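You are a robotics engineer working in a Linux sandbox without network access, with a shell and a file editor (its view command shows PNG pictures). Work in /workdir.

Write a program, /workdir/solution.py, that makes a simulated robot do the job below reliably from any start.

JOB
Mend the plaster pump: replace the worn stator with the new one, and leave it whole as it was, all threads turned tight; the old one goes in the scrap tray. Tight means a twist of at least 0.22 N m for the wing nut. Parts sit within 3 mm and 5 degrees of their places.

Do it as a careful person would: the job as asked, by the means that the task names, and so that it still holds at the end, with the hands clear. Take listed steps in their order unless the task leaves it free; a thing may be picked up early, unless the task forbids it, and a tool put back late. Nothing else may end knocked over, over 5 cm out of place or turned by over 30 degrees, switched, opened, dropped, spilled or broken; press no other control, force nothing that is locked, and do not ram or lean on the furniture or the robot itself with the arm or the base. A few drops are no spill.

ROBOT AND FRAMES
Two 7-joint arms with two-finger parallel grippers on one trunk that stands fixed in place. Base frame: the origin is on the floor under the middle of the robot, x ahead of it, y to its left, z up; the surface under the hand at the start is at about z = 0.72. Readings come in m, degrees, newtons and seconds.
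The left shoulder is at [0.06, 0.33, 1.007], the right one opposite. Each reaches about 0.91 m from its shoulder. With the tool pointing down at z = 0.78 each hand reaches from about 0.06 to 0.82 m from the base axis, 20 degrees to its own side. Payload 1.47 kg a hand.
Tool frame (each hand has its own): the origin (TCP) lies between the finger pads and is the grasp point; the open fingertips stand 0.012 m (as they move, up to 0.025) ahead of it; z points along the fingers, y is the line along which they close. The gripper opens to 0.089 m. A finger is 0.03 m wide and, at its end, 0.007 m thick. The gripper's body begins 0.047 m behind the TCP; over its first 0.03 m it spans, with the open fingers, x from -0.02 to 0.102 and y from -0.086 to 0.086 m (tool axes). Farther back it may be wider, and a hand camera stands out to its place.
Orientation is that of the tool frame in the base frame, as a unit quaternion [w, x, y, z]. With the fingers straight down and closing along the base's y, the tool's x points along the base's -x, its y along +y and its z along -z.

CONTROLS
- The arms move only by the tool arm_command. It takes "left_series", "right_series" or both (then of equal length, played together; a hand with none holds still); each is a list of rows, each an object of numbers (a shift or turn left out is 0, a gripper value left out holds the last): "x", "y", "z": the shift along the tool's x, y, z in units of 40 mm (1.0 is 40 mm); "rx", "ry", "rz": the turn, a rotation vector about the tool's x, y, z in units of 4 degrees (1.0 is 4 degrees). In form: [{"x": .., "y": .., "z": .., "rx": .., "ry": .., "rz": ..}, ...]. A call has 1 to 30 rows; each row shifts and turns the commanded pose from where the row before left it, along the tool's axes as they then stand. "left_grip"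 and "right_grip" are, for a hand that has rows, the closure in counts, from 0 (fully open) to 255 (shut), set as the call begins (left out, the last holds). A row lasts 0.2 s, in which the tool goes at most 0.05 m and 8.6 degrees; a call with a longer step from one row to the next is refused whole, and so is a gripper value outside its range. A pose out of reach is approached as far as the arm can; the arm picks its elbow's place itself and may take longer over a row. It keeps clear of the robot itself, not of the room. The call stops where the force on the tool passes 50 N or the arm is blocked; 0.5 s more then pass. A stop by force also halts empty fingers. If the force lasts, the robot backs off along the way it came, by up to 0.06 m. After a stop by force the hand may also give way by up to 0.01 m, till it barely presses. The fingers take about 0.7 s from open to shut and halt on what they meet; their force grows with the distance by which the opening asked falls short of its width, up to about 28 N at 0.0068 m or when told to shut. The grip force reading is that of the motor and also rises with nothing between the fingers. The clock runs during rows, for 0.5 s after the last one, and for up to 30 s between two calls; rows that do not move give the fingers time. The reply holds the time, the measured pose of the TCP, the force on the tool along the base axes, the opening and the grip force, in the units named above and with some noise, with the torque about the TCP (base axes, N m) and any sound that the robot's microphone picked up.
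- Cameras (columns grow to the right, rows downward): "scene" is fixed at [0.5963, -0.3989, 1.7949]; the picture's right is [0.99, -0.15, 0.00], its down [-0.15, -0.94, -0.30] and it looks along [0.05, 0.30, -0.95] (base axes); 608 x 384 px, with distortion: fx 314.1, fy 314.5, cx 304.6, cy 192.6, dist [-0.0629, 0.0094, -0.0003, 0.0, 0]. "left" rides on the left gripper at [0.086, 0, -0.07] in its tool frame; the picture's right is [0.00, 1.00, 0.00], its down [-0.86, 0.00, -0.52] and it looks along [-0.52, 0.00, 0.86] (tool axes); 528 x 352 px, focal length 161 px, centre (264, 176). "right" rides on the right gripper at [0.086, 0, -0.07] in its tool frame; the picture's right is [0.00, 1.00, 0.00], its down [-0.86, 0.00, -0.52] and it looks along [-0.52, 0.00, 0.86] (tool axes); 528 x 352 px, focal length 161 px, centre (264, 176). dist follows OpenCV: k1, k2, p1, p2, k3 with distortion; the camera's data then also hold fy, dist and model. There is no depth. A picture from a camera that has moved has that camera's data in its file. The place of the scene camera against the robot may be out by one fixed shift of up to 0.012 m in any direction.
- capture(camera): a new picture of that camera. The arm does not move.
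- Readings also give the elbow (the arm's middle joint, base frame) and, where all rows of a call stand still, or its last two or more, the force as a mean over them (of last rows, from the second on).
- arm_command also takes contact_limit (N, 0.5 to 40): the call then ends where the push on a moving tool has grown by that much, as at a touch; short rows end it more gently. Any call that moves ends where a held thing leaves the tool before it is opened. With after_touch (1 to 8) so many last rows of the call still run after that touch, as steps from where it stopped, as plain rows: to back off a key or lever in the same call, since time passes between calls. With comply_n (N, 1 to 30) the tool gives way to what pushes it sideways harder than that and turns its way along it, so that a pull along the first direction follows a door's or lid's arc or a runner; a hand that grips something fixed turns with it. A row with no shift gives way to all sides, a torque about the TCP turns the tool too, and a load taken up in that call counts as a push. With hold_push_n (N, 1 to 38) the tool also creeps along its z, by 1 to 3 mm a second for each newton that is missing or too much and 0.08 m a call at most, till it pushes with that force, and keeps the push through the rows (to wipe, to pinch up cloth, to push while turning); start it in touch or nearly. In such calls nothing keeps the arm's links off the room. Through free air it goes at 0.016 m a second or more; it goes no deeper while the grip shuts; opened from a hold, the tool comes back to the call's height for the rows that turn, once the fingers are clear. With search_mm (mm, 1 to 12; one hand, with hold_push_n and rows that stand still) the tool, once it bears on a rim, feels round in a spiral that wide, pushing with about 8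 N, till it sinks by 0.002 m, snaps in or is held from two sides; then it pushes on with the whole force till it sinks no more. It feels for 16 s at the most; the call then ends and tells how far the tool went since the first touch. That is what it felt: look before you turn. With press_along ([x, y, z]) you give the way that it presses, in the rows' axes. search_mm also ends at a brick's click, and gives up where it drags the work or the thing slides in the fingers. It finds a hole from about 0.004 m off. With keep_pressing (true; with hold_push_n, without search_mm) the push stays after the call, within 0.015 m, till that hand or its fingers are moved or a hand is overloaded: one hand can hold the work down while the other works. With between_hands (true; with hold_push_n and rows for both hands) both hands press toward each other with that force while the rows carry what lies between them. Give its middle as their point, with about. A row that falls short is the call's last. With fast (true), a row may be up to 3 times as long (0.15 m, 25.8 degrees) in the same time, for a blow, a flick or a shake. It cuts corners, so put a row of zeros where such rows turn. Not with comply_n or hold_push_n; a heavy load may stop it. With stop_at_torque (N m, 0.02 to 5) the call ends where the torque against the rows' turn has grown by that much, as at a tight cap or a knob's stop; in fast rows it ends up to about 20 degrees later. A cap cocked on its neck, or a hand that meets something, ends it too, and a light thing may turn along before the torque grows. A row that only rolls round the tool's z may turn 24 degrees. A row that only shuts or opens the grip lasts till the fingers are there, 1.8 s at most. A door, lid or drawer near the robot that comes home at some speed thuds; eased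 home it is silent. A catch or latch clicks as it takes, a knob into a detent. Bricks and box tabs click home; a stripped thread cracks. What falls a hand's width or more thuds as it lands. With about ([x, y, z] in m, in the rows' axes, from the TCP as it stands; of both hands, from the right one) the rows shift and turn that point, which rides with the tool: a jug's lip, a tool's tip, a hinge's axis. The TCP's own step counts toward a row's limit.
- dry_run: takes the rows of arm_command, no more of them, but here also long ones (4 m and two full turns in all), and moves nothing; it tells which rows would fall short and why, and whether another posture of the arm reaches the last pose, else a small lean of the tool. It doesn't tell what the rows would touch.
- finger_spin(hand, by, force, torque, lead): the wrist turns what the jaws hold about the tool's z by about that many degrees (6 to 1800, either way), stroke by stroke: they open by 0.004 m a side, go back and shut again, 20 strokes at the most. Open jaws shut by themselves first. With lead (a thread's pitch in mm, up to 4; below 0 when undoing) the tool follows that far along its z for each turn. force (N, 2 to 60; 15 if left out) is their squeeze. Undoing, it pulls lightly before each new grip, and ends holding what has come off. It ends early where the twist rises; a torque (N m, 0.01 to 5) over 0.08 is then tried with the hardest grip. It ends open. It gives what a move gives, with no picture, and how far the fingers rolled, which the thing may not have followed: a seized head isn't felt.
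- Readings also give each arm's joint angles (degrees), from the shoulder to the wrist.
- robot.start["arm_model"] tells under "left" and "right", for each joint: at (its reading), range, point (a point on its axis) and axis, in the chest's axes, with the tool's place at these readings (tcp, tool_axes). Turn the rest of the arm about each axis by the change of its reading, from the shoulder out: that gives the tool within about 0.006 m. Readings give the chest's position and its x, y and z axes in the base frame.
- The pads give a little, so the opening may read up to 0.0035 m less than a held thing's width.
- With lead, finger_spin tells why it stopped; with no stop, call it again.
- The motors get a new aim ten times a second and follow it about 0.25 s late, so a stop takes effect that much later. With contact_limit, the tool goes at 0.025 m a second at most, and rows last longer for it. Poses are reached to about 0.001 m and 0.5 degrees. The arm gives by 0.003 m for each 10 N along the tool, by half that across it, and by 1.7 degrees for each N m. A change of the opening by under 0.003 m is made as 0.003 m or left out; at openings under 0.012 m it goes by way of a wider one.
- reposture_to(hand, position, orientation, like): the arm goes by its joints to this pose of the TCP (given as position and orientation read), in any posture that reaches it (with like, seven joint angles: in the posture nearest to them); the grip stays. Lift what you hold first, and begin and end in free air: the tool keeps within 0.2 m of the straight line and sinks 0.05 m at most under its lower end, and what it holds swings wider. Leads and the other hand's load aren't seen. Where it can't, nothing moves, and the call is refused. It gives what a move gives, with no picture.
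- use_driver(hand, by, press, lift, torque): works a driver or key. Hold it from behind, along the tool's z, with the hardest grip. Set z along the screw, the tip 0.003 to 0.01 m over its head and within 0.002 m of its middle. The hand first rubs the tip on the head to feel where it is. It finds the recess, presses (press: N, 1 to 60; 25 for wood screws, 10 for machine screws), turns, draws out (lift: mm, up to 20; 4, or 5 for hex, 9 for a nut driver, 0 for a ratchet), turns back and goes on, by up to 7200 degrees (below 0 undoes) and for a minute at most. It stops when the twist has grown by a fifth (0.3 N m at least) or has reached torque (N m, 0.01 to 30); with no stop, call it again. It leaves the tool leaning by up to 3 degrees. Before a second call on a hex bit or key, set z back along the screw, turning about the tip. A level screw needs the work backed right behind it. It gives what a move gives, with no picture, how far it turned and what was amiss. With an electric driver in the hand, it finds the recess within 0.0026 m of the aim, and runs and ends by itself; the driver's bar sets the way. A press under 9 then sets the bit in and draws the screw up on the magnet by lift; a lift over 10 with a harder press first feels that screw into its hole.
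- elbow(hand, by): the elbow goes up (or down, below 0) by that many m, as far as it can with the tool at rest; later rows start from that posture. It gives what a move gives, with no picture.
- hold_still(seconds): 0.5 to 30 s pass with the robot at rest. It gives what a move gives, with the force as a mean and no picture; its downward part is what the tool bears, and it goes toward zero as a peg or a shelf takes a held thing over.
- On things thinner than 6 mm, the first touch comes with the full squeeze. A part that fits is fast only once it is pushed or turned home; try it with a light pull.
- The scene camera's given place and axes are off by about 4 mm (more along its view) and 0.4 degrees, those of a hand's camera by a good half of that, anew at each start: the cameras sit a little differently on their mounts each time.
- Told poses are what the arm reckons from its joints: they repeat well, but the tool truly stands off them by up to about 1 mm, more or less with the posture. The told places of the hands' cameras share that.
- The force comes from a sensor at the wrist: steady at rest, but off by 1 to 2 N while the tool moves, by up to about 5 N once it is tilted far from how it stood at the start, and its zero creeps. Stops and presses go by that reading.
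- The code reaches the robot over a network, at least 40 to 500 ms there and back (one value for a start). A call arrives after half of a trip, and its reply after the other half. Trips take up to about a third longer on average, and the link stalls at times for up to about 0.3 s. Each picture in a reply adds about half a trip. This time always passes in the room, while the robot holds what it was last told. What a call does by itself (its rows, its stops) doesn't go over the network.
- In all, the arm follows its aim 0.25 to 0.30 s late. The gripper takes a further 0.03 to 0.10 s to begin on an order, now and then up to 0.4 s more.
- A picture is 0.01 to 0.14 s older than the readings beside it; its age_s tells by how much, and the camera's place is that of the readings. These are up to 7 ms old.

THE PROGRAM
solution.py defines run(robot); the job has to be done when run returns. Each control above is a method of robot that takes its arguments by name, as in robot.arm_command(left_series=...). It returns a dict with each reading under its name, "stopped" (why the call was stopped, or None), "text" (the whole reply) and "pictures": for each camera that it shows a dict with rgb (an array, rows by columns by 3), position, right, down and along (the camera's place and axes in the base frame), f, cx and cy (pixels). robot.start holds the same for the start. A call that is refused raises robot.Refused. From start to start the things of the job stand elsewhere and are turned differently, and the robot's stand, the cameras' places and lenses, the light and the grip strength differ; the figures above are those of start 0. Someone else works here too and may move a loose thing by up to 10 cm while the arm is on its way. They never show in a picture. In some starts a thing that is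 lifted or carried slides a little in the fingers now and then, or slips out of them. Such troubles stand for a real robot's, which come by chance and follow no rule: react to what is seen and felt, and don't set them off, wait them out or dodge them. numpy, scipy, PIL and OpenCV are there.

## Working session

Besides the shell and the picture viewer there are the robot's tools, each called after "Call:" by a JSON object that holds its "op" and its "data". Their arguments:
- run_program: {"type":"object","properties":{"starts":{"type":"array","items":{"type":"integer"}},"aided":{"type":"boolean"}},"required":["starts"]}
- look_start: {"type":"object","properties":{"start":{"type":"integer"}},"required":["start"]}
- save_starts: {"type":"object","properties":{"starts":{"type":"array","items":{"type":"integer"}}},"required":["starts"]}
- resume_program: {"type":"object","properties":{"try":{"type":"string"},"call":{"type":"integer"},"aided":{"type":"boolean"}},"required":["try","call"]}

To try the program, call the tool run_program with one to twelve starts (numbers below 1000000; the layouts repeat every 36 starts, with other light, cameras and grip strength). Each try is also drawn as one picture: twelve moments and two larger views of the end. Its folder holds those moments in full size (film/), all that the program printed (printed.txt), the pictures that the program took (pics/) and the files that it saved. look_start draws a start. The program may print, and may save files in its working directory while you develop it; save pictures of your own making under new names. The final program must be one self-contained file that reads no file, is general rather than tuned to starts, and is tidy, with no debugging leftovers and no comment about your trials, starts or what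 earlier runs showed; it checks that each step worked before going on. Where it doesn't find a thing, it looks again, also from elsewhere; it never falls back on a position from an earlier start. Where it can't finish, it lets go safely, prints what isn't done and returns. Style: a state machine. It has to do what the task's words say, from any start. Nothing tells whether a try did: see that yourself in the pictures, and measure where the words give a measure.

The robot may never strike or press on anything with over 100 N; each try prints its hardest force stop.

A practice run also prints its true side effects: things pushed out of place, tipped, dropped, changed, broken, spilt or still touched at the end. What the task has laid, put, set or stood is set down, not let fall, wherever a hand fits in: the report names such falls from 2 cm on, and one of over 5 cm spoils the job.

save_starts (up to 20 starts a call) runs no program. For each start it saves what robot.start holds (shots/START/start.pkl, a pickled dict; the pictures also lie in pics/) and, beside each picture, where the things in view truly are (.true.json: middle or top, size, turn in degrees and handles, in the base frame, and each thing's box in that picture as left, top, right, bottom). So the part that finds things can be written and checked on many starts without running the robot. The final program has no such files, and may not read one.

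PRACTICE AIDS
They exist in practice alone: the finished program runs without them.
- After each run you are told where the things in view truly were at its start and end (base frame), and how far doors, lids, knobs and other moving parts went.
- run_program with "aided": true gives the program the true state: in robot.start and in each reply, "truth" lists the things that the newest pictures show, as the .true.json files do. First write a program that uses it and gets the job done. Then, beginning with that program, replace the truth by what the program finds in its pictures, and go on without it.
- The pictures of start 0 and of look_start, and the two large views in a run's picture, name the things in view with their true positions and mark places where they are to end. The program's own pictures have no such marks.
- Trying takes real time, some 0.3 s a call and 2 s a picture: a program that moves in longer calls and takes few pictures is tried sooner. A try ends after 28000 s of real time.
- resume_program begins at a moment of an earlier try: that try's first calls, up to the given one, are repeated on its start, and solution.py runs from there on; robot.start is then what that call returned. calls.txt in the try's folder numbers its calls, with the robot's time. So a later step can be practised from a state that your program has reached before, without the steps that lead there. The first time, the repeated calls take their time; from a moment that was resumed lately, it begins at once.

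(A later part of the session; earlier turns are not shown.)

```bash
cd /workdir; wc -l src/*; cat src/a_base.py src/b_view.py src/c_shape.py
```

```text
  116 src/a_base.py
  128 src/b_view.py
  239 src/c_shape.py
  243 src/d_find.py
  187 src/e_arm.py
   53 src/f_room.py
  141 src/g_parts.py
  303 src/h_site.py
  309 src/i_job.py
 1719 total
"""Mend the plaster pump: swap the worn stator for the new one and close the pump again."""
import contextlib
import copy
import functools
import math
from collections import namedtuple

import cv2
import numpy as np
from scipy import ndimage
from scipy.spatial.transform import Rotation

# ---------------------------------------------------------------- sizes (m)

BENCH = 0.72                    # height of the bench top
ROD_X = 0.058                   # tie rods, from the pump's middle
ROD_TOP = BENCH + 0.149
STATOR_R, STATOR_H = 0.025, 0.100
STATOR_SEAT = BENCH + 0.026     # underside of a fitted stator
FLANGE_SEAT = BENCH + 0.122     # underside of the fitted flange's ring
PLATE_TOP, SPOUT_TOP = 0.014, 0.054     # above the flange's underside
PLATE_WIDTH = 0.0616
NUT_SEAT = FLANGE_SEAT + PLATE_TOP
WING_THICKNESS = 0.0044
PITCH = 0.00125                 # of the rods' thread
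THREAD = 6 * 360                # degrees from a nut's seat to the end of the thread
TRAY_FLOOR = BENCH + 0.004

UP = np.array([0.0, 0.0, 1.0])


# ---------------------------------------------------------------- geometry

def turn(axis, degrees):
    """Rotation matrix about a coordinate axis ('x', 'y' or 'z')."""
    return Rotation.from_euler(axis, degrees, degrees=True).as_matrix()


def from_rotvec(vector):
    return cv2.Rodrigues(np.asarray(vector, float))[0]


def levelling(direction):
    """The least turn that brings a direction to the vertical."""
    axis = np.cross(direction, UP) + (1e-9, 0, 0)
    return from_rotvec(axis / np.linalg.norm(axis) * math.acos(np.clip(direction[2], -1, 1)))


def wrap(degrees, period=360.0):
    return (degrees + period / 2) % period - period / 2


def bearing(vector):
    return math.degrees(math.atan2(vector[1], vector[0]))


def at_height(point, z):
    return np.array([point[0], point[1], z])


def apart(a, b):
    """Horizontal distance."""
    return math.hypot(a[0] - b[0], a[1] - b[1])


class Pose:
    """A place and an orientation."""

    def __init__(self, p, R=None):
        self.p = np.array(p, float)
        self.R = np.eye(3) if R is None else np.array(R, float)

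    @classmethod
    def upright(cls, point, z, yaw=0.0):
        return cls(at_height(point, z), turn('z', yaw))

    def __call__(self, points):
        return np.asarray(points) @ self.R.T + self.p

    def __mul__(self, other):
        return Pose(self(other.p), self.R @ other.R)

    def inverse(self):
        return Pose(-self.R.T @ self.p, self.R.T)

    def shifted(self, shift):
        return Pose(self.p + shift, self.R)

    def lifted(self, height):
        return self.shifted(UP * height)

    def turned(self, point, axis, degrees):
        """Turned about an axis through a point."""
        R = from_rotvec(np.asarray(axis) * math.radians(degrees))
        return Pose(R @ (self.p - point) + point, R @ self.R)

    @property
    def yaw(self):
        return bearing(self.R[:, 0])

    @property
    def lean(self):
        """Angle between its z and the vertical, either way up."""
        return math.degrees(math.acos(min(1.0, abs(self.R[2, 2]))))


def angle_between(a, b):
    """The turn, in degrees, from one pose to another."""
    return math.degrees(math.acos(np.clip((np.trace(a.R.T @ b.R) - 1) / 2, -1, 1)))


def tool_pose(point, heading, pitch=0.0):
    """Fingers down, the camera toward `heading`; with pitch the fingers swing that way too."""
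    return Pose(point, turn('z', heading) @ turn('x', 180) @ turn('y', pitch))


# ---------------------------------------------------------------- pictures

HAND_CAMERA = Pose([0.086, 0.0, -0.07], np.array([[0, 1, 0], [-0.857, 0, -0.516], [-0.516, 0, 0.857]]).T)


def fingertip(opening):
    """How far the fingertips stand ahead of the TCP."""
    return float(np.interp(opening, [0.03, 0.05, 0.062, 0.089], [0.0246, 0.0226, 0.0204, 0.012]))


class View:
    """A picture with its camera, its colour classes and its edges."""

    def __init__(self, picture, opening=None, mount=None):
        self.rgb = np.asarray(picture['rgb'], np.float32)
        self.size = np.array(self.rgb.shape[1::-1])
        self.focal = np.array([picture['f'], picture.get('fy') or picture['f']], float)
        self.centre = np.array([picture['cx'], picture['cy']], float) - 0.5
        self.dist = picture.get('dist')
        self.told = Pose(picture['position'], np.array([picture[k] for k in ('right', 'down', 'along')], float).T)
        self.remount(np.zeros(6) if mount is None else mount)
        self.usable = np.ones(self.rgb.shape[:2], np.uint8)
        if opening is not None:
            self._mask_gripper(opening)
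        self._classify()
        self._tensors = {}

    def remount(self, mount):
        """Correct the told camera place by a shift and a turn in the camera's own axes."""
        self.camera = self.told * Pose(mount[:3], from_rotvec(mount[3:]))

    def _pixels(self, local):
        depth = np.maximum(local[..., 2:], 1e-3)
        xy = local[..., :2] / depth
        if self.dist is not None:
            k1, k2, p1, p2, k3 = self.dist[:5]
            x, y = xy[..., 0], xy[..., 1]
            r2 = np.minimum(x * x + y * y, 3.0)
            radial = 1 + r2 * (k1 + r2 * (k2 + r2 * k3))
            xy = np.stack([x * radial + 2 * p1 * x * y + p2 * (r2 + 2 * x * x),
                           y * radial + 2 * p2 * x * y + p1 * (r2 + 2 * y * y)], -1)
        return xy * self.focal + self.centre

    def project(self, points):
        return self._pixels((np.asarray(points) - self.camera.p) @ self.camera.R)

    def on_plane(self, pixels, z):
        """Where the rays through these pixels meet the level plane at height z."""
        pixels = np.asarray(pixels, float).reshape(-1, 2)
        xy = (pixels - self.centre) / self.focal
        if self.dist is not None:
            xy = cv2.undistortPoints(xy[:, None], np.eye(3), np.asarray(self.dist, float))[:, 0]
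        rays = np.c_[xy, np.ones(len(xy))] @ self.camera.R.T
        return self.camera.p + rays * ((z - self.camera.p[2]) / np.minimum(rays[:, 2:], -1e-3))

    def read(self, image, pixels):
        """The image's values at the nearest pixels."""
        index = np.clip(np.rint(pixels), 0, self.size - 1).astype(np.intp)
        return image[index[..., 1], index[..., 0]]

    def sees(self, pixels):
        inside = np.all((pixels >= 2) & (pixels <= self.size - 3), axis=-1)
        return inside & (self.read(self.usable, pixels) > 0)

    def _mask_gripper(self, opening):
        half, tip = opening / 2, fingertip(opening) + 0.005
        for side in (-1, 1):
            corners = [(x, side * y, z) for x in (-0.02, 0.021)
                       for y, z in ((half - 0.004, tip), (half + 0.012, tip), (half - 0.004, -0.045),
                                    (half + 0.05, -0.025), (half + 0.06, -0.045))]
            outline = self._pixels(HAND_CAMERA.inverse()(corners)).astype(np.int32)
            cv2.fillConvexPoly(self.usable, cv2.convexHull(outline), 0)
        self.usable[int(self.centre[1] + 0.66 * self.focal[1]):] = 0

    def mask(self, prisms, margin=3):
        """A copy of the view that is blind where these prisms stand."""
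        hidden = np.zeros_like(self.usable)
        for prism in prisms:
            pixels = np.clip(self.project(prism.corners), -2000, 2000)
            cv2.fillConvexPoly(hidden, cv2.convexHull(np.rint(pixels).astype(np.int32)), 1)
        view = copy.copy(self)
        view.usable = self.usable & (1 - cv2.dilate(hidden, np.ones((2 * margin + 1,) * 2, np.uint8)))
        return view

    def _classify(self):
        """Colour classes, judged against the wood of the bench so that a colour cast drops out."""
        logs = np.log(cv2.GaussianBlur(self.rgb, (0, 0), 0.7) + 6)
        features = np.dstack([logs[..., 0] - logs[..., 1], logs[..., 1] - logs[..., 2], logs[..., 1]])
        grid = np.stack(np.meshgrid(np.arange(0.3, 1.0, 0.01), np.arange(-0.7, 0.7, 0.01), BENCH), -1)
        pixels = self.project(grid.reshape(-1, 3))
        found = self.read(features, pixels[self.sees(pixels)])
        found = found[(abs(found[:, 0] - 0.21) < 0.19) & (abs(found[:, 1] - 0.38) < 0.2) & (found[:, 2] > 4.3)]
        wood = np.median(found, axis=0) if len(found) > 30 else np.array([0.19, 0.34, 5.1])
        redder, yellower, lighter = np.moveaxis(features - wood, -1, 0)
        warmer = redder + yellower
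        self.wood = (warmer > -0.17) & (abs(redder) < 0.13) & (yellower < 0.17) & (lighter > -1.6)
        self.grey = warmer < -0.22
        self.slate = (warmer < -0.4) & (lighter < -0.15)
        self.black = (warmer < -0.1) & (lighter < -0.45) | (warmer < 0.25) & (lighter < -0.85) | (lighter < -1.7)
        self.dull = self.grey | self.black
        self.orange = (redder > 0.2) & (yellower > 0.12)
        self.red = (redder > 0.3) & (yellower < 0.1)
        self.warm = (abs(redder - 0.02) < 0.17) & (yellower > 0.0) & ((lighter < -0.2) | (yellower > 0.1))
        self.glint = (lighter > 0.15) & (warmer > -0.6)

    def speck(self):
        """Small things: what differs from most of what lies within a few centimetres of it."""
        window = 2 * int(np.clip(0.025 * self.focal[0] / (self.camera.p[2] - BENCH), 3, 40)) + 1
        around = cv2.medianBlur(self.rgb.astype(np.uint8), window)
        change = np.log((cv2.GaussianBlur(self.rgb, (0, 0), 0.5) + 12) / (around + 12.0))
        return np.maximum(abs(change).max(-1), 1.5 * np.ptp(change, axis=-1)) > 0.2

    @property
    def brass(self):
        return self.speck & (self.warm | self.glint)

    def tensor(self, blur):
        """Structure tensor (xx, xy, yy) of the colours' relative change per pixel."""
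        if blur not in self._tensors:
            logs = np.log(cv2.GaussianBlur(self.rgb, (0, 0), 0.6) + 12)
            dx, dy = cv2.Sobel(logs, -1, 1, 0) / 8, cv2.Sobel(logs, -1, 0, 1) / 8
            tensor = np.dstack([(dx * dx).sum(-1), (dx * dy).sum(-1), (dy * dy).sum(-1)])
            tensor /= (tensor[..., 0] + tensor[..., 2] + 0.09 ** 2)[..., None]
            self._tensors[blur] = cv2.GaussianBlur(tensor, (0, 0), blur)
        return self._tensors[blur]


# ---------------------------------------------------------------- shapes

def circle(radius, x=0.0, corners=20):
    angles = np.arange(corners) * 2 * np.pi / corners
    return np.c_[x + radius * np.cos(angles), radius * np.sin(angles)]


def rectangle(length, width):
    return np.array([(1, 1), (-1, 1), (-1, -1), (1, -1)]) * (length / 2, width / 2)


class Prism:
    """A convex outline drawn out from `low` to `high`; `faint` ones hide things but show no edges."""

    def __init__(self, outline, low, high, pose=None, faint=False):
        pose = pose or Pose((0, 0, 0))
        self.outline, self.low, self.high, self.pose, self.faint = outline, low, high, pose, faint
        count = len(outline)
        bottom, top = (pose(np.c_[outline, np.full(count, z)]) for z in (low, high))
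        along = np.roll(bottom, -1, 0) - bottom
        up = pose.R[:, 2]
        sides = np.cross(along, up)
        sides /= np.linalg.norm(sides, axis=1, keepdims=True)
        self.corners = np.r_[bottom, top]
        self.top = self.corners[:, 2].max()
        self.normals = np.r_[sides, [up, -up]]
        self.offsets = np.r_[(sides * bottom).sum(1), up @ top[0], -up @ bottom[0]]
        rounded = count > 8
        self.lines = []     # (from, to, the two faces' normals, shows only as an outline)
        for i in range(count):
            j = (i + 1) % count
            self.lines += [(top[i], top[j], up, sides[i], False), (bottom[i], bottom[j], -up, sides[i], False),
                           (bottom[j], top[j], sides[i], sides[j], rounded)]

    def placed(self, pose):
        return Prism(self.outline, self.low, self.high, pose * self.pose, self.faint)

    @property
    def is_ledge(self):
        """Whether something could come to rest on top of it."""
        return self.pose.lean < 1 and np.ptp(self.outline, axis=0).min() > 0.031

    def covers(self, points):
        """Which of these level places (x, y) lie on its top."""
        return self.distance(np.insert(points, 2, self.top, axis=-1)) < 0.004

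    def blocks(self, points, eye):
        """Which of the lines from these points to the eye run through the prism."""
        start = points @ self.normals.T - self.offsets + 0.0002
        rate = (eye - points) @ self.normals.T
        with np.errstate(divide='ignore', invalid='ignore'):
            cut = -start / rate
        enter = np.where(rate < 0, cut, 0).max(1)
        leave = np.where(rate >= 0, cut, 1).min(1)
        return enter < leave

    def distance(self, points):
        """Roughly how far points lie outside (below 0: inside)."""
        return (points @ self.normals.T - self.offsets).max(-1)


class Shape:
    """Prisms, and rings (radius, x, z, facing) drawn on their level faces, as sampled edges."""

    def __init__(self, prisms, rings=(), spacing=0.003):
        self.prisms, self.rings = prisms, list(rings)
        lines = [line for prism in prisms if not prism.faint for line in prism.lines]
        for radius, x, z, facing in rings:
            ring = np.c_[circle(radius, x), np.full(20, z)]
            lines += [(a, b, UP * facing, UP * facing, False) for a, b in zip(ring, np.roll(ring, -1, 0))]
        samples = []
        for a, b, first, second, outline_only in lines:
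            length = np.linalg.norm(b - a)
            count = max(1, round(length / spacing))
            samples += [np.r_[a + (b - a) * (k + 0.5) / count, (b - a) / length, first, second, outline_only]
                        for k in range(count)]
        samples = np.array(samples)
        self.points, self.tangents, self.first, self.second = np.split(samples[:, :12], 4, axis=1)
        self.outline_only = samples[:, 12] > 0
        self.corners = np.concatenate([prism.corners for prism in prisms])
        self.middle = (self.corners.max(0) + self.corners.min(0)) / 2
        self.body = np.concatenate([points[::max(1, len(points) // 60)] for points in (self.corners, self.points)])

    def placed(self, pose):
        return [prism.placed(pose) for prism in self.prisms]

    def resting(self, rotation):
        """Its pose, so turned, on the plane z = 0 with its middle over the origin."""
        return Pose(-at_height(rotation @ self.middle, (self.corners @ rotation[2]).min()), rotation)

    def lowest(self, pose):
        return pose(self.corners)[:, 2].min()

    def edges(self, pose, view, hiders=()):
        """The edge samples that the view should show: their indices, pixels and image normals."""
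        eye = pose.inverse()(view.camera.p)
        sight = eye - self.points
        first, second = (sight * self.first).sum(1) > 0, (sight * self.second).sum(1) > 0
        index = np.flatnonzero((first ^ second) | (first & second & ~self.outline_only))
        for prism in self.prisms:
            index = index[~prism.blocks(self.points[index], eye)]
        for prism in hiders:
            index = index[~prism.blocks(pose(self.points[index]), view.camera.p)]
        pixels = view.project(pose(self.points[index]))
        along = view.project(pose(self.points[index] + 0.001 * self.tangents[index])) - pixels
        length = np.linalg.norm(along, axis=1, keepdims=True)
        keep = view.sees(pixels) & (length[:, 0] > 0.35 * np.median(length) if len(index) else False)
        return index[keep], pixels[keep], (along[keep] / length[keep])[:, ::-1] * (1, -1)


WING = np.array([(0.005, 0.003), (0.011, 0.003), (0.0195, 0.012), (0.0195, 0.019), (0.0165, 0.023),
                 (0.012, 0.0215), (0.005, 0.012)])
NUT = Shape([Prism(circle(0.0084), 0, 0.013)]
            + [Prism(WING, -WING_THICKNESS / 2, WING_THICKNESS / 2, Pose((0, 0, 0), turn('z', yaw) @ turn('x', 90)))
               for yaw in (0, 180)],
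            rings=[(0.004, 0, 0.013, 1), (0.004, 0, 0, -1)], spacing=0.0015)
FLANGE = Shape([Prism(rectangle(0.146, PLATE_WIDTH), 0.0045, PLATE_TOP),
                Prism(circle(0.020), PLATE_TOP, PLATE_TOP + 0.003, faint=True),
                Prism(circle(0.015), PLATE_TOP, SPOUT_TOP - 0.016, faint=True),
                Prism(circle(0.016), SPOUT_TOP - 0.016, SPOUT_TOP),
                Prism(circle(0.029), 0, 0.0045, faint=True)],
               rings=[(0.0103, 0, SPOUT_TOP, 1), (0.027, 0, 0, -1)]
               + [(0.0052, x, z, facing) for x in (-ROD_X, ROD_X) for z, facing in ((PLATE_TOP, 1), (0.0045, -1))])
STATOR = Shape([Prism(circle(STATOR_R, corners=24), 0, STATOR_H)],
               rings=[(radius, 0, z, facing) for radius in (0.0218, 0.0118) for z, facing in ((STATOR_H, 1), (0, -1))])
TRAY = Shape([Prism(rectangle(0.004, 0.16) + (x, 0), 0, 0.035) for x in (-0.073, 0.073)]
             + [Prism(rectangle(0.15, 0.004) + (0, y), 0, 0.035) for y in (-0.078, 0.078)]
             + [Prism(rectangle(0.15, 0.16), 0, TRAY_FLOOR - BENCH, faint=True)])
FRAME = Shape([Prism(rectangle(0.19, 0.11), 0, 0.008),
               Prism(rectangle(0.14, 0.05), 0.008, 0.026, faint=True),
               Prism(circle(0.011), 0.026, 0.115, faint=True)]
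              + [Prism(circle(0.004, x, 10), 0.026, ROD_TOP - BENCH, faint=True) for x in (-ROD_X, ROD_X)])
PUMP = Shape(FRAME.prisms + FLANGE.placed(Pose(UP * (FLANGE_SEAT - BENCH)))
             + [Prism(circle(STATOR_R), 0.026, 0.122, faint=True)]
             + [Prism(rectangle(0.041, 0.017), 0, 0.023, Pose((x, 0, NUT_SEAT - BENCH)), faint=True)
                for x in (-ROD_X, ROD_X)],
             rings=[(0.0103, 0, FLANGE_SEAT - BENCH + SPOUT_TOP, 1)])


# ---------------------------------------------------------------- fitting shapes to pictures

LEVEL = (0, 1, 5)               # a pose's freedoms: shifts along and turns about x, y, z
FREE = (0, 1, 2, 3, 4, 5)


def edge_response(view, pixels, normals, blur):
    """From -1 to 1: how well the picture's edges at these pixels run across the normals."""
    xx, xy, yy = np.moveaxis(view.read(view.tensor(blur), pixels), -1, 0)
    nx, ny = normals[..., 0], normals[..., 1]
    return ((xx - yy) * (nx * nx - ny * ny) + 4 * xy * nx * ny) * view.sees(pixels)


def sweep(shape, poses, views, reach, step, hiders=(), blur=1.5, axes=np.eye(3)):
    """Slide each pose about along the first two axes; returns each one's best (score, pose), best first."""
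    line = np.arange(-round(reach / step), round(reach / step) + 1) * step
    shifts = np.array([(x, y, 0.0) for x in line for y in line]) @ axes.T
    results = []
    for pose in poses:
        total, count = np.zeros(len(shifts)), 1
        for view in views:
            index, _, normals = shape.edges(pose, view, hiders)
            thin = slice(None, None, max(1, len(index) // 90))
            points = pose(shape.points[index[thin]])
            total += edge_response(view, view.project(points + shifts[:, None]), normals[thin], blur).sum(1)
            count += len(points)
        best = int(np.argmax(total))
        results.append((total[best] / max(count, 40), pose.shifted(shifts[best])))
    return sorted(results, key=lambda result: -result[0])


def find_edges(view, pixels, normals, reach):
    """Offsets along the normals to the nearest strong edges, and their contrasts."""
    steps = np.arange(-reach - 1, reach + 1.01, 0.25)
    tangents = normals[:, ::-1] * (1, -1)
    profile = 0
    for aside in (-0.7, 0.0, 0.7):
        spots = (pixels + aside * tangents)[:, None] + steps[:, None] * normals[:, None]
        profile = profile + cv2.remap(view.rgb, spots.astype(np.float32), None, cv2.INTER_LINEAR) / 3
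    slope = np.linalg.norm(ndimage.gaussian_filter1d(profile, 2.0, axis=1, order=1), axis=-1) * 4
    slope /= profile.mean((1, 2))[:, None] + 15
    inner = slope[:, 1:-1]
    peak = (inner >= slope[:, :-2]) & (inner > slope[:, 2:]) & (abs(steps[1:-1]) <= reach)
    merit = np.where(peak, np.minimum(inner, 0.5) * np.exp(-0.5 * (steps[1:-1] / reach) ** 2), 0)
    rows, best = np.arange(len(pixels)), merit.argmax(1) + 1
    before, at, after = (slope[rows, best + k] for k in (-1, 0, 1))
    fine = np.clip(0.5 * (before - after) / np.minimum(before - 2 * at + after, -1e-9), -1, 1)
    return steps[best] + 0.25 * fine, np.where(merit.max(1) > 0, at, 0)


def nudged(pose, change, axes):
    return Pose(pose.p + axes @ change[:3], from_rotvec(axes @ change[3:]) @ pose.R)


def refine(shape, pose, views, freedoms=LEVEL, hiders=(), mount=None, reaches=(3, 2.5, 2, 1.5), axes=np.eye(3)):
    """Pull the shape's edges onto the pictures' edges; returns the pose and the share that lie on one.

    With `mount` (changed in place) the hand camera's seat on the gripper is fitted along with it."""
    count = len(freedoms) + (0 if mount is None else 6)
    matched = 0.0
    for reach in reaches:
        normal, gradient = np.eye(count) * 1e3, np.zeros(count)
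        normal[:len(freedoms), :len(freedoms)] *= np.diag([30 if k < 3 else 0.03 for k in freedoms])
        hits = []
        for view in views:
            index, pixels, normals = shape.edges(pose, view, hiders)
            if len(index) < 5:
                continue
            offsets, contrast = find_edges(view, pixels, normals, reach)
            slack = max(1.0, 0.0009 * view.focal[0] / np.linalg.norm(view.camera.p - pose.p))
            hits.append((contrast > 0.06) & (abs(offsets) < slack))
            weights = np.minimum(contrast / 0.2, 1) ** 2 / (1 + (offsets / (0.35 * reach)) ** 2)
            points = shape.points[index]
            moved = [view.project(nudged(pose, 1e-5 * np.eye(6)[k], axes)(points)) for k in freedoms]
            if mount is not None:
                for change in 1e-5 * np.eye(6):
                    view.remount(mount + change)
                    moved.append(view.project(pose(points)))
                view.remount(mount)
            jacobian = ((np.array(moved) - pixels) * normals).sum(-1).T / 1e-5
            normal += jacobian.T @ (jacobian * weights[:, None])
            gradient += jacobian.T @ (weights * offsets)
        if not hits:
            return pose, 0.0
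        if mount is not None:
            prior = 4.0 / np.array([0.003] * 3 + [0.005] * 3) ** 2
            normal[-6:, -6:] += np.diag(prior)
            gradient[-6:] -= prior * mount
        step = np.linalg.solve(normal, gradient)
        change = np.zeros(6)
        change[list(freedoms)] = step[:len(freedoms)]
        pose = nudged(pose, change, axes)
        if mount is not None:
            mount += step[-6:]
            for view in views:
                view.remount(mount)
        matched = float(np.concatenate(hits).mean())
    return pose, matched
```

```bash
cd /workdir; cat src/d_find.py src/e_arm.py
```

```text
# ---------------------------------------------------------------- finding things

class Grid:
    """A square of level cells about a point, for laying pictures over each other."""

    def __init__(self, centre, reach, cell=0.004):
        self.cell = cell
        line = np.arange(-round(reach / cell), round(reach / cell) + 1) * cell
        self.xy = np.stack(np.meshgrid(centre[0] + line, centre[1] + line, indexing='ij'), -1)

    def layers(self, views, colour, z):
        """For each view, which cells at height z show this colour class, and which it sees at all."""
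        points = np.dstack([self.xy, np.full(self.xy.shape[:2], z)])
        pixels = [view.project(points) for view in views]
        seen = np.array([view.sees(p) for view, p in zip(views, pixels)])
        return np.array([view.read(getattr(view, colour), p) for view, p in zip(views, pixels)]) & seen, seen

    def share(self, views, colour, z):
        shows, seen = self.layers(views, colour, z)
        return (shows.sum(0) / (seen.sum(0) + 0.2)).astype(np.float32)

    def mean(self, image, outline, hole=None, yaw=0.0):
        """The image's mean within an outline (less a hole) set down on each cell."""
        half = int(np.linalg.norm(outline, axis=1).max() / self.cell) + 1
        kernel = np.zeros((2 * half + 1,) * 2, np.float32)
        for polygon, value in ((outline, 1), (hole, 0)):
            if polygon is not None:
                cells = polygon @ turn('z', yaw)[:2, :2].T / self.cell + half
                cv2.fillConvexPoly(kernel, np.rint(cells[:, ::-1]).astype(np.int32), value)
        return cv2.filter2D(image, -1, kernel / kernel.sum(), borderType=cv2.BORDER_CONSTANT)

    def peaks(self, score, count, floor, spacing):
        """Up to `count` (score, cell index) of the best places that lie apart."""
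        score, found = score.copy(), []
        while len(found) < count and score.max() > floor:
            index = np.unravel_index(score.argmax(), score.shape)
            found.append((float(score[index]), index))
            score[np.linalg.norm(self.xy - self.xy[index], axis=-1) < spacing] = -np.inf
        return found

    def index(self, points):
        cells = np.rint((np.asarray(points)[..., :2] - self.xy[0, 0]) / self.cell).astype(int)
        cells = np.clip(cells, 0, len(self.xy) - 1)
        return cells[..., 0], cells[..., 1]


def pump_candidates(views):
    """Rough poses of the pump, likeliest first: a grey plate over a slate one, with bench all round."""
    grid = Grid((0.6, 0.0), 0.75, 0.006)
    base, plate = rectangle(0.19, 0.11), rectangle(0.146, PLATE_WIDTH)
    low = grid.share(views, 'grey', BENCH + 0.008) + grid.share(views, 'slate', BENCH + 0.008)
    high = grid.share(views, 'grey', NUT_SEAT)
    bare = grid.layers(views, 'wood', BENCH)[0].any(0).astype(np.float32)
    yaws = np.arange(-90, 90, 7.5)
    scores = np.array([(grid.mean(low, base, yaw=yaw) + grid.mean(high, plate, yaw=yaw))
                       * grid.mean(bare, rectangle(0.25, 0.17), base, yaw) ** 2 for yaw in yaws])
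    scores *= abs(grid.xy[..., 0] - 0.6) < 0.35
    return [Pose.upright(grid.xy[index], BENCH, yaws[scores[:, index[0], index[1]].argmax()])
            for _, index in grid.peaks(scores.max(0), 3, 0.4, 0.1)]


def fit_pump(views, guess, mount):
    """The pump's pose from hand pictures at several headings, or None; fits the camera's seat too."""
    poses = [Pose.upright(guess.p, BENCH, guess.yaw + change) for change in range(-24, 25, 3)]
    pose = sweep(PUMP, poses, views, 0.036, 0.004, blur=2.0)[0][1]
    pose, matched = refine(PUMP, pose, views, mount=mount, reaches=(7, 6, 5, 4, 3, 2.5, 2, 1.5, 1.5))
    return pose if matched > 0.7 else None


def find_tray(views, near, reach):
    """The red tray's pose, or None; part of it may be out of sight."""
    grid = Grid(near, reach + 0.12)
    red, seen = grid.layers(views, 'red', BENCH + 0.025)
    votes = ((2.0 * red - seen).sum(0) / (seen.sum(0) + 0.2)).astype(np.float32)
    outline, yaws = rectangle(0.15, 0.16), np.arange(0, 180, 6)
    inside = np.array([grid.mean(votes, outline, yaw=yaw) for yaw in yaws])
    scores = inside - 0.7 * np.array([grid.mean(votes, outline * 1.3, outline, yaw) for yaw in yaws])
    scores[inside < 0.3] = 0
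    for _, index in grid.peaks(scores.max(0), 1, 0.5, 0.1):
        rough = Pose.upright(grid.xy[index], BENCH, yaws[scores[:, index[0], index[1]].argmax()])
        return refine(TRAY, rough, views, reaches=(5, 4, 3, 2))[0]
    return None



def patches(colour, outline, heights, normal=None):
    """Points on a face (or, without a normal, on a round wall) that should show this colour."""
    points = np.array([(x, y, z) for x, y in outline for z in heights])
    normals = points * (1, 1, 0) if normal is None else np.tile(normal, (len(points), 1))
    return colour, points, normals / np.linalg.norm(normals, axis=1, keepdims=True)


def towering(prisms, level):
    return [prism for prism in prisms if prism.top > level + 0.012]


def tilts(axis, *angles, period=360):
    """Ways to lie: each a turn from upright, and the yaw after which it looks the same again."""
    return [(turn(axis, angle), period) for angle in angles]


class Kind:
    """What a loose part looks like, the ways it rests on a level, and ways it may lean on other things."""

    SWEEP = 0.04, 0.004, 2.5        # reach, step and blur of the first, rough fit
    TRIES = 2                       # rough fits that are followed up

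    def __init__(self, shape, colours, girth, paint, least, rests, leans=()):
        self.shape, self.colours, self.girth, self.paint, self.least = shape, colours, girth, paint, least
        self.rests, self.leans = list(rests), list(leans)

    def painted(self, pose, views, hiders):
        """The smallest share, over its colours, of the visible patches that show that colour."""
        shares = [1.0]
        for colour, points, normals in self.paint:
            hits = []
            for view in views:
                eye = pose.inverse()(view.camera.p)
                sight = eye - points
                facing = (sight * normals).sum(1) / np.linalg.norm(sight, axis=1)
                keep = (facing > 0.35) & (normals @ pose.R[2] > -0.2) & view.sees(view.project(pose(points)))
                for prism in self.shape.prisms:
                    keep &= ~prism.blocks(points, eye)
                for prism in hiders:
                    keep &= ~prism.blocks(pose(points), view.camera.p)
                hits += list(view.read(getattr(view, colour), view.project(pose(points[keep]))))
            if len(hits) > 3:
                shares.append(np.mean(hits))
        return min(shares)

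    def settle(self, poses, views, reach, hiders, freedoms=LEVEL, axes=np.eye(3), blur=1.5):
        """The best (quality, pose) near these poses, or None if none is good enough."""
        step = min(0.0016 * blur, self.girth / 6)
        fits = []
        for _, pose in sweep(self.shape, poses, views, reach, step, hiders, blur, axes)[:3]:
            pose, matched = refine(self.shape, pose, views, freedoms, hiders, axes=axes,
                                   reaches=np.arange(2 * blur, 1.4, -0.5))
            score = sweep(self.shape, [pose], views, 0, step, hiders, blur=0.7)[0][0]
            painted = self.painted(pose, views, hiders) if matched > 0.6 and score > self.least else 0
            if painted > 0.6:
                fits.append((matched ** 2 * score * painted, pose))
        return max(fits, key=lambda fit: fit[0], default=None)

    def confirm(self, views, expected, hiders=()):
        """The part's exact pose if it lies about as expected, else None."""
        poses = [expected.turned(expected(self.shape.middle), UP, yaw) for yaw in (0, -8, 8)]
        fit = self.settle(poses, views, 0.012, hiders)
        return fit and fit[1]

    def held(self, view, tool, expected):
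        """The part's pose between the fingers, where it can slide and swing but not much else."""
        axes = tool.R[:, [2, 0, 1]]
        poses = [expected.turned(tool.p, axes[:, 2], swing) for swing in range(-30, 31, 5)]
        fit = self.settle(poses, [view], 0.024, (), (0, 1, 2, 5), axes, 2.5)
        return fit and fit[1]

    def spots(self, views, earlier, grid, level, hiders, odds=1.0):
        """(Evidence, place) where the part's colours show on a level, and did not in the earlier views."""
        def shows(views):
            views = [view.mask(towering(hiders, level), 1) for view in views]
            return sum(weight * grid.share(views, colour, height) for colour, weight in self.colours.items())

        height = level + min(self.shape.middle[2], 0.025)
        fresh = np.maximum(shows(views) - shows(earlier), 0) if earlier else shows(views)
        evidence = (0.4 * grid.mean(fresh, circle(self.girth)) + grid.mean(fresh, circle(2 * self.girth))
                    - 0.8 * grid.mean(fresh, circle(4.5 * self.girth), circle(3 * self.girth))) * odds
        return [(weight, at_height(grid.xy[index], level))
                for weight, index in grid.peaks(evidence, 6, 0.04, 2 * self.girth)]

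    def grid(self, centre, reach):
        return Grid(centre, reach, min(0.004, self.girth / 4))

    def fits(self, views, spot, ways, hiders):
        """(Quality, pose) for each of the ways of lying that fits the pictures at a spot and leaves other things room."""
        fits, (reach, step, blur) = [], self.SWEEP
        for rotation, period in ways:
            poses = [Pose.upright(spot, spot[2], yaw) * self.shape.resting(rotation) for yaw in range(0, period, 12)]
            rough = []
            for _, pose in sweep(self.shape, poses, views, reach, step, hiders, blur):
                if len(rough) < self.TRIES and all(angle_between(pose, other) > 20 for other in rough):
                    rough.append(pose)
            fits += [self.settle([pose], views, 0, hiders, FREE, blur=blur) for pose in rough]
            fits.append(self.settle([pose.turned(pose(self.shape.middle), UP, yaw) for pose in rough
                                     for yaw in (-6, -3, 0, 3, 6)], views, 3 * step, hiders, FREE))
        return [fit for fit in fits if fit and self.shape.lowest(fit[1]) > BENCH - 0.005
                and all(prism.distance(fit[1](self.shape.corners)).min() > -0.004 for prism in hiders)]

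    def bedded(self, pose, degrees):
        """The pose, put exactly into the nearest of the part's rests if that is within so many degrees."""
        up = max((pose.R @ up for up in self.ups(pose)), key=lambda up: up[2])
        if up[2] < math.cos(math.radians(degrees)):
            return pose
        R = levelling(up) @ pose.R
        level = self.shape.lowest(pose)
        return Pose(at_height(pose(self.shape.middle), level if level > BENCH + 0.003 else BENCH)) * self.shape.resting(R)

    def ups(self, pose):
        """The part's directions that are up in its rests; it looks the same after half a turn about its z."""
        return [rotation[2] * (sign, sign, 1) for rotation, _ in self.rests for sign in (1, -1)]


class SmallKind(Kind):
    """A part too small and shiny to be told by patches of paint."""

    SWEEP = 0.012, 0.0015, 1.5
    TRIES = 4

    def painted(self, pose, views, hiders):
        """By how much its colours show more within its outline than round about."""
        prisms, contrasts = self.shape.placed(pose), []
        for view in views:
            shows = sum(weight * getattr(view, colour) for colour, weight in self.colours.items())
            view = view.mask(towering(hiders, pose.p[2]), 1)
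            clear = [view.mask(prisms, margin).usable > 0 for margin in (0, 2, 8)]
            inside, around = (view.usable > 0) & ~clear[0], clear[1] & ~clear[2]
            if inside.sum() > 20 and around.sum() > 40:
                contrasts.append(shows[inside].mean() - 1.5 * shows[around].mean())
        return 2 * sum(contrasts) / (len(contrasts) + 0.3)


class RoundKind(Kind):
    """A part that stands on either end and lies on any side."""

    def ups(self, pose):
        side = pose.R[2] * (1, 1, 0) + (1e-9, 0, 0)
        return [UP, -UP, side / np.linalg.norm(side)]


STATOR_WAYS = tilts('y', 0, period=1) + tilts('y', 90, period=180), tilts('y', 20, 40, 58, 74)
STATOR_ENDS = [patches('dull', circle(0.016, corners=8), [STATOR_H], UP),
               patches('dull', circle(0.016, corners=8), [0], -UP)]
NEW_STATOR = RoundKind(STATOR, {'orange': 1.0, 'black': 0.4}, 0.022,
                       STATOR_ENDS + [patches('orange', circle(STATOR_R, corners=12), (0.02, 0.05, 0.08))],
                       0.5, *STATOR_WAYS)
WORN_STATOR = RoundKind(STATOR, {'dull': 1.0}, 0.022, STATOR_ENDS, 0.4, *STATOR_WAYS)
OUTLET_FLANGE = Kind(FLANGE, {'grey': 1.0}, 0.028,
                     [patches('grey', np.r_[rectangle(0.13, 0.045), rectangle(0.07, 0.045)], [PLATE_TOP], UP)], 0.38,
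                     tilts('x', 0, 180, period=180) + tilts('x', 111), tilts('x', 20, 130) + tilts('y', 15, 35, 150))
WING_NUT = SmallKind(NUT, {'brass': 1.0, 'speck': 0.3}, 0.009, [], 0.18,
                     tilts('x', 0, 180, period=180) + tilts('x', 90),
                     tilts('x', 45, 125) + [(turn('x', 90) @ turn('z', roll), 360) for roll in (-16, 16)])


# ---------------------------------------------------------------- the arm

OPEN, NARROW, SHUT = 0, 110, 255        # jaw counts; NARROW turns past a nut's wings and the spout beside it
FULL_OPENING = 0.0888


class Trouble(Exception):
    """A step went wrong; the machine frees the hand, looks again and retries."""


class OutOfReach(Trouble):
    """The arm is stretched, or a joint is at its end."""


class Impasse(Trouble):
    """Retrying would not help."""


def heading_of(pose):
    return bearing(pose.R[:, 1]) + 90


def released(width):
    """How wide the jaws open round a thing of this width."""
    return min(width + 0.024, FULL_OPENING)


def jaws_round(width):
    return round(SHUT * (1 - released(width) / FULL_OPENING))


class Arm:
    """One arm, moved by absolute poses of its tool."""

    def __init__(self, robot, hand):
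        self.robot, self.hand = robot, hand
        self.side = 1 if hand == 'left' else -1
        self.shoulder = np.array([0.06, 0.33 * self.side, 1.007])
        self.mount = np.zeros(6)        # correction of the camera's seat
        self.grip = OPEN
        self.carried = None             # the opening with which the jaws took their load
        self._read(robot.start)
        self.aim = self.pose

    def _read(self, reply):
        w, x, y, z = reply[f'{self.hand}_orientation']
        self.pose = Pose(reply[f'{self.hand}_position'], Rotation.from_quat([x, y, z, w]).as_matrix())
        self.force = np.array(reply[f'{self.hand}_ft_force'])
        self.twist = reply[f'{self.hand}_torque'][2]
        self.opening = reply[f'{self.hand}_opening']
        self.stopped = reply.get('stopped')
        self.fell_short = 'out of reach' in reply.get('text', '')

    def look(self):
        picture = self.robot.capture(camera=self.hand)['pictures'][self.hand]
        return View(picture, self.opening + (0.012 if self.carried else 0), self.mount)

    def azimuth(self, point):
        return bearing(np.asarray(point) - self.shoulder)

    def roll_of(self, pose):
        """How far the wrist is rolled from the middle of its range."""
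        return wrap(heading_of(pose) - self.azimuth(pose.p))

    def reaches(self, pose):
        wrist = pose.p - 0.247 * pose.R[:, 2] - self.shoulder
        along = wrist @ pose.R[:, 2]
        across = math.sqrt(max(wrist @ wrist - along ** 2, 0))
        roll = abs(self.roll_of(pose))
        return (math.hypot(along, across - 0.076) < 0.642 and apart(wrist, (0, 0)) > 0.18 and pose.R[2, 2] < -0.35
                and (roll < 145 - pose.lean / 2 if pose.lean < 56 else 55 < roll < 105))

    def path(self, start, end, step=0.045, degrees=8.0):
        """Poses along the straight way, the wrist rolling through the middle of its range."""
        headings = [self.azimuth(pose.p) + self.roll_of(pose) for pose in (start, end)]
        tilts = [Rotation.from_matrix(tool_pose(UP, heading).R.T @ pose.R).as_rotvec()
                 for heading, pose in zip(headings, (start, end))]
        angle = abs(headings[1] - headings[0]) + math.degrees(np.linalg.norm(tilts[1] - tilts[0]))
        count = math.ceil(max(np.linalg.norm(end.p - start.p) / step, angle / degrees, 1))
        return [tool_pose(start.p + t * (end.p - start.p), headings[0] + t * (headings[1] - headings[0]))
                * Pose((0, 0, 0), from_rotvec(tilts[0] + t * (tilts[1] - tilts[0])))
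                for t in np.arange(1, count + 1) / count]

    def _command(self, rows, grip, options):
        options = {f'{self.hand}_series': rows, **options}
        if grip is not None:
            options[f'{self.hand}_grip'] = self.grip = grip
        self._read(self.robot.arm_command(**options))

    def follow(self, poses, grip=None, **options):
        """Go through these poses, a row each. True if a stop asked for in `options` ended the way."""
        for first in range(0, len(poses), 30):
            rows, start = [], self.aim
            for pose in poses[first:first + 30]:
                change = self.aim.inverse() * pose
                shift = np.round(change.p, 4)
                angles = np.round(Rotation.from_matrix(change.R).as_rotvec(degrees=True), 1)
                self.aim = self.aim * Pose(shift, from_rotvec(np.radians(angles)))
                rows.append(dict(zip(('x', 'y', 'z', 'rx', 'ry', 'rz'), np.r_[shift / 0.04, angles / 4].tolist())))
            self._command(rows, grip, options)
            if self.stopped:
                self.aim = Pose(self.pose.p, start.R) if np.allclose(start.R, self.aim.R, atol=0.01) else self.pose
            if self.fell_short:
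                self.aim = self.pose
            if self.slipped:
                raise Trouble('the part slipped ' + ('in the fingers' if self.grips else 'out of the fingers'))
            if self.fell_short and (np.linalg.norm(self.pose.p - pose.p) > 0.01 or angle_between(self.pose, pose) > 5):
                raise OutOfReach('the arm does not get there')
            if self.stopped and not options:
                raise Trouble(f'the arm was stopped ({self.stopped})')
            if self.stopped:
                return True
        return False

    def move(self, goal, step=0.045, grip=None, **options):
        return self.follow(self.path(self.aim, goal, step), grip, **options)

    def align(self, goal):
        """Move to a pose in free air, then take out what the readings show to be left."""
        self.move(goal, 0.02)
        if np.linalg.norm(self.pose.p - goal.p) > 0.0004 or angle_between(self.pose, goal) > 0.25:
            self.aim = self.pose
            self.move(goal, 0.02)
        if np.linalg.norm(self.pose.p - goal.p) > 0.004:
            raise OutOfReach('the arm does not get there')

    def back_off(self, distance):
        with contextlib.suppress(OutOfReach):
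            self.move(self.aim * Pose((0, 0, -distance)), 0.02)

    def feel(self, rise, limit=4.0, step=0.003):
        """Go straight up or down, slowly; True if something was met on the way."""
        with contextlib.suppress(OutOfReach):
            return self.move(self.aim.lifted(rise), step, contact_limit=limit)
        return False

    def wiggle_in(self, push, reach_mm):
        """Press down and feel round until the held part sinks onto its pin."""
        self.follow([self.aim] * 3, hold_push_n=push, search_mm=reach_mm, press_along=(-self.aim.R[2]).tolist())
        self.aim = Pose(self.pose.p, self.aim.R)

    def roll(self, degrees, rise=0.0, grip=None, per_row=22.5, axis=None, **options):
        """Set the jaws, then turn about the vertical, anticlockwise from above, through the TCP or `axis`."""
        count = max(1, math.ceil(abs(degrees) / per_row))
        axis = self.aim.p if axis is None else axis
        poses = [self.aim.turned(axis, UP, t * degrees).lifted(t * rise) for t in np.arange(1, count + 1) / count]
        return self.follow([self.aim] * (0 if grip is None else 3) + poses, grip, **options)

    def jaws(self, grip):
        self.carried = None
        self.follow([self.aim] * 2, grip)

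    def take(self, width):
        self.jaws(SHUT)
        if abs(self.opening - width) > 0.35 * width:
            raise Trouble('the fingers did not close on the part')
        self.carried = self.opening

    def release(self):
        if self.grip == SHUT:
            self.jaws(jaws_round(self.opening))

    @property
    def grips(self):
        return self.grip == SHUT and self.opening > 0.002

    @property
    def slipped(self):
        return bool(self.carried) and abs(self.opening - self.carried) > 0.003

    def home(self, point):
        """Go to a point high in free air, in the posture that leaves the wrist most room."""
        azimuth = self.azimuth(point)
        goal = tool_pose(point, azimuth)
        x, y, z, w = Rotation.from_matrix(goal.R).as_quat().tolist()
        self._read(self.robot.reposture_to(hand=self.hand, position=goal.p.tolist(), orientation=[w, x, y, z],
                                           like=[-self.side * azimuth, 20, 0, 90, 0, 70, 0]))
        self.aim = self.pose

    def stow(self):
        """Draw the hand back, clear of the bench and of the other arm."""
        if self.aim.p[2] < 1.05:
            with contextlib.suppress(OutOfReach):
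                self.move(Pose(at_height(self.aim.p + 0.25 * (self.shoulder - self.aim.p), 1.08), self.aim.R))
        self.home(np.array([0.3, 0.36 * self.side, 1.2]))
```

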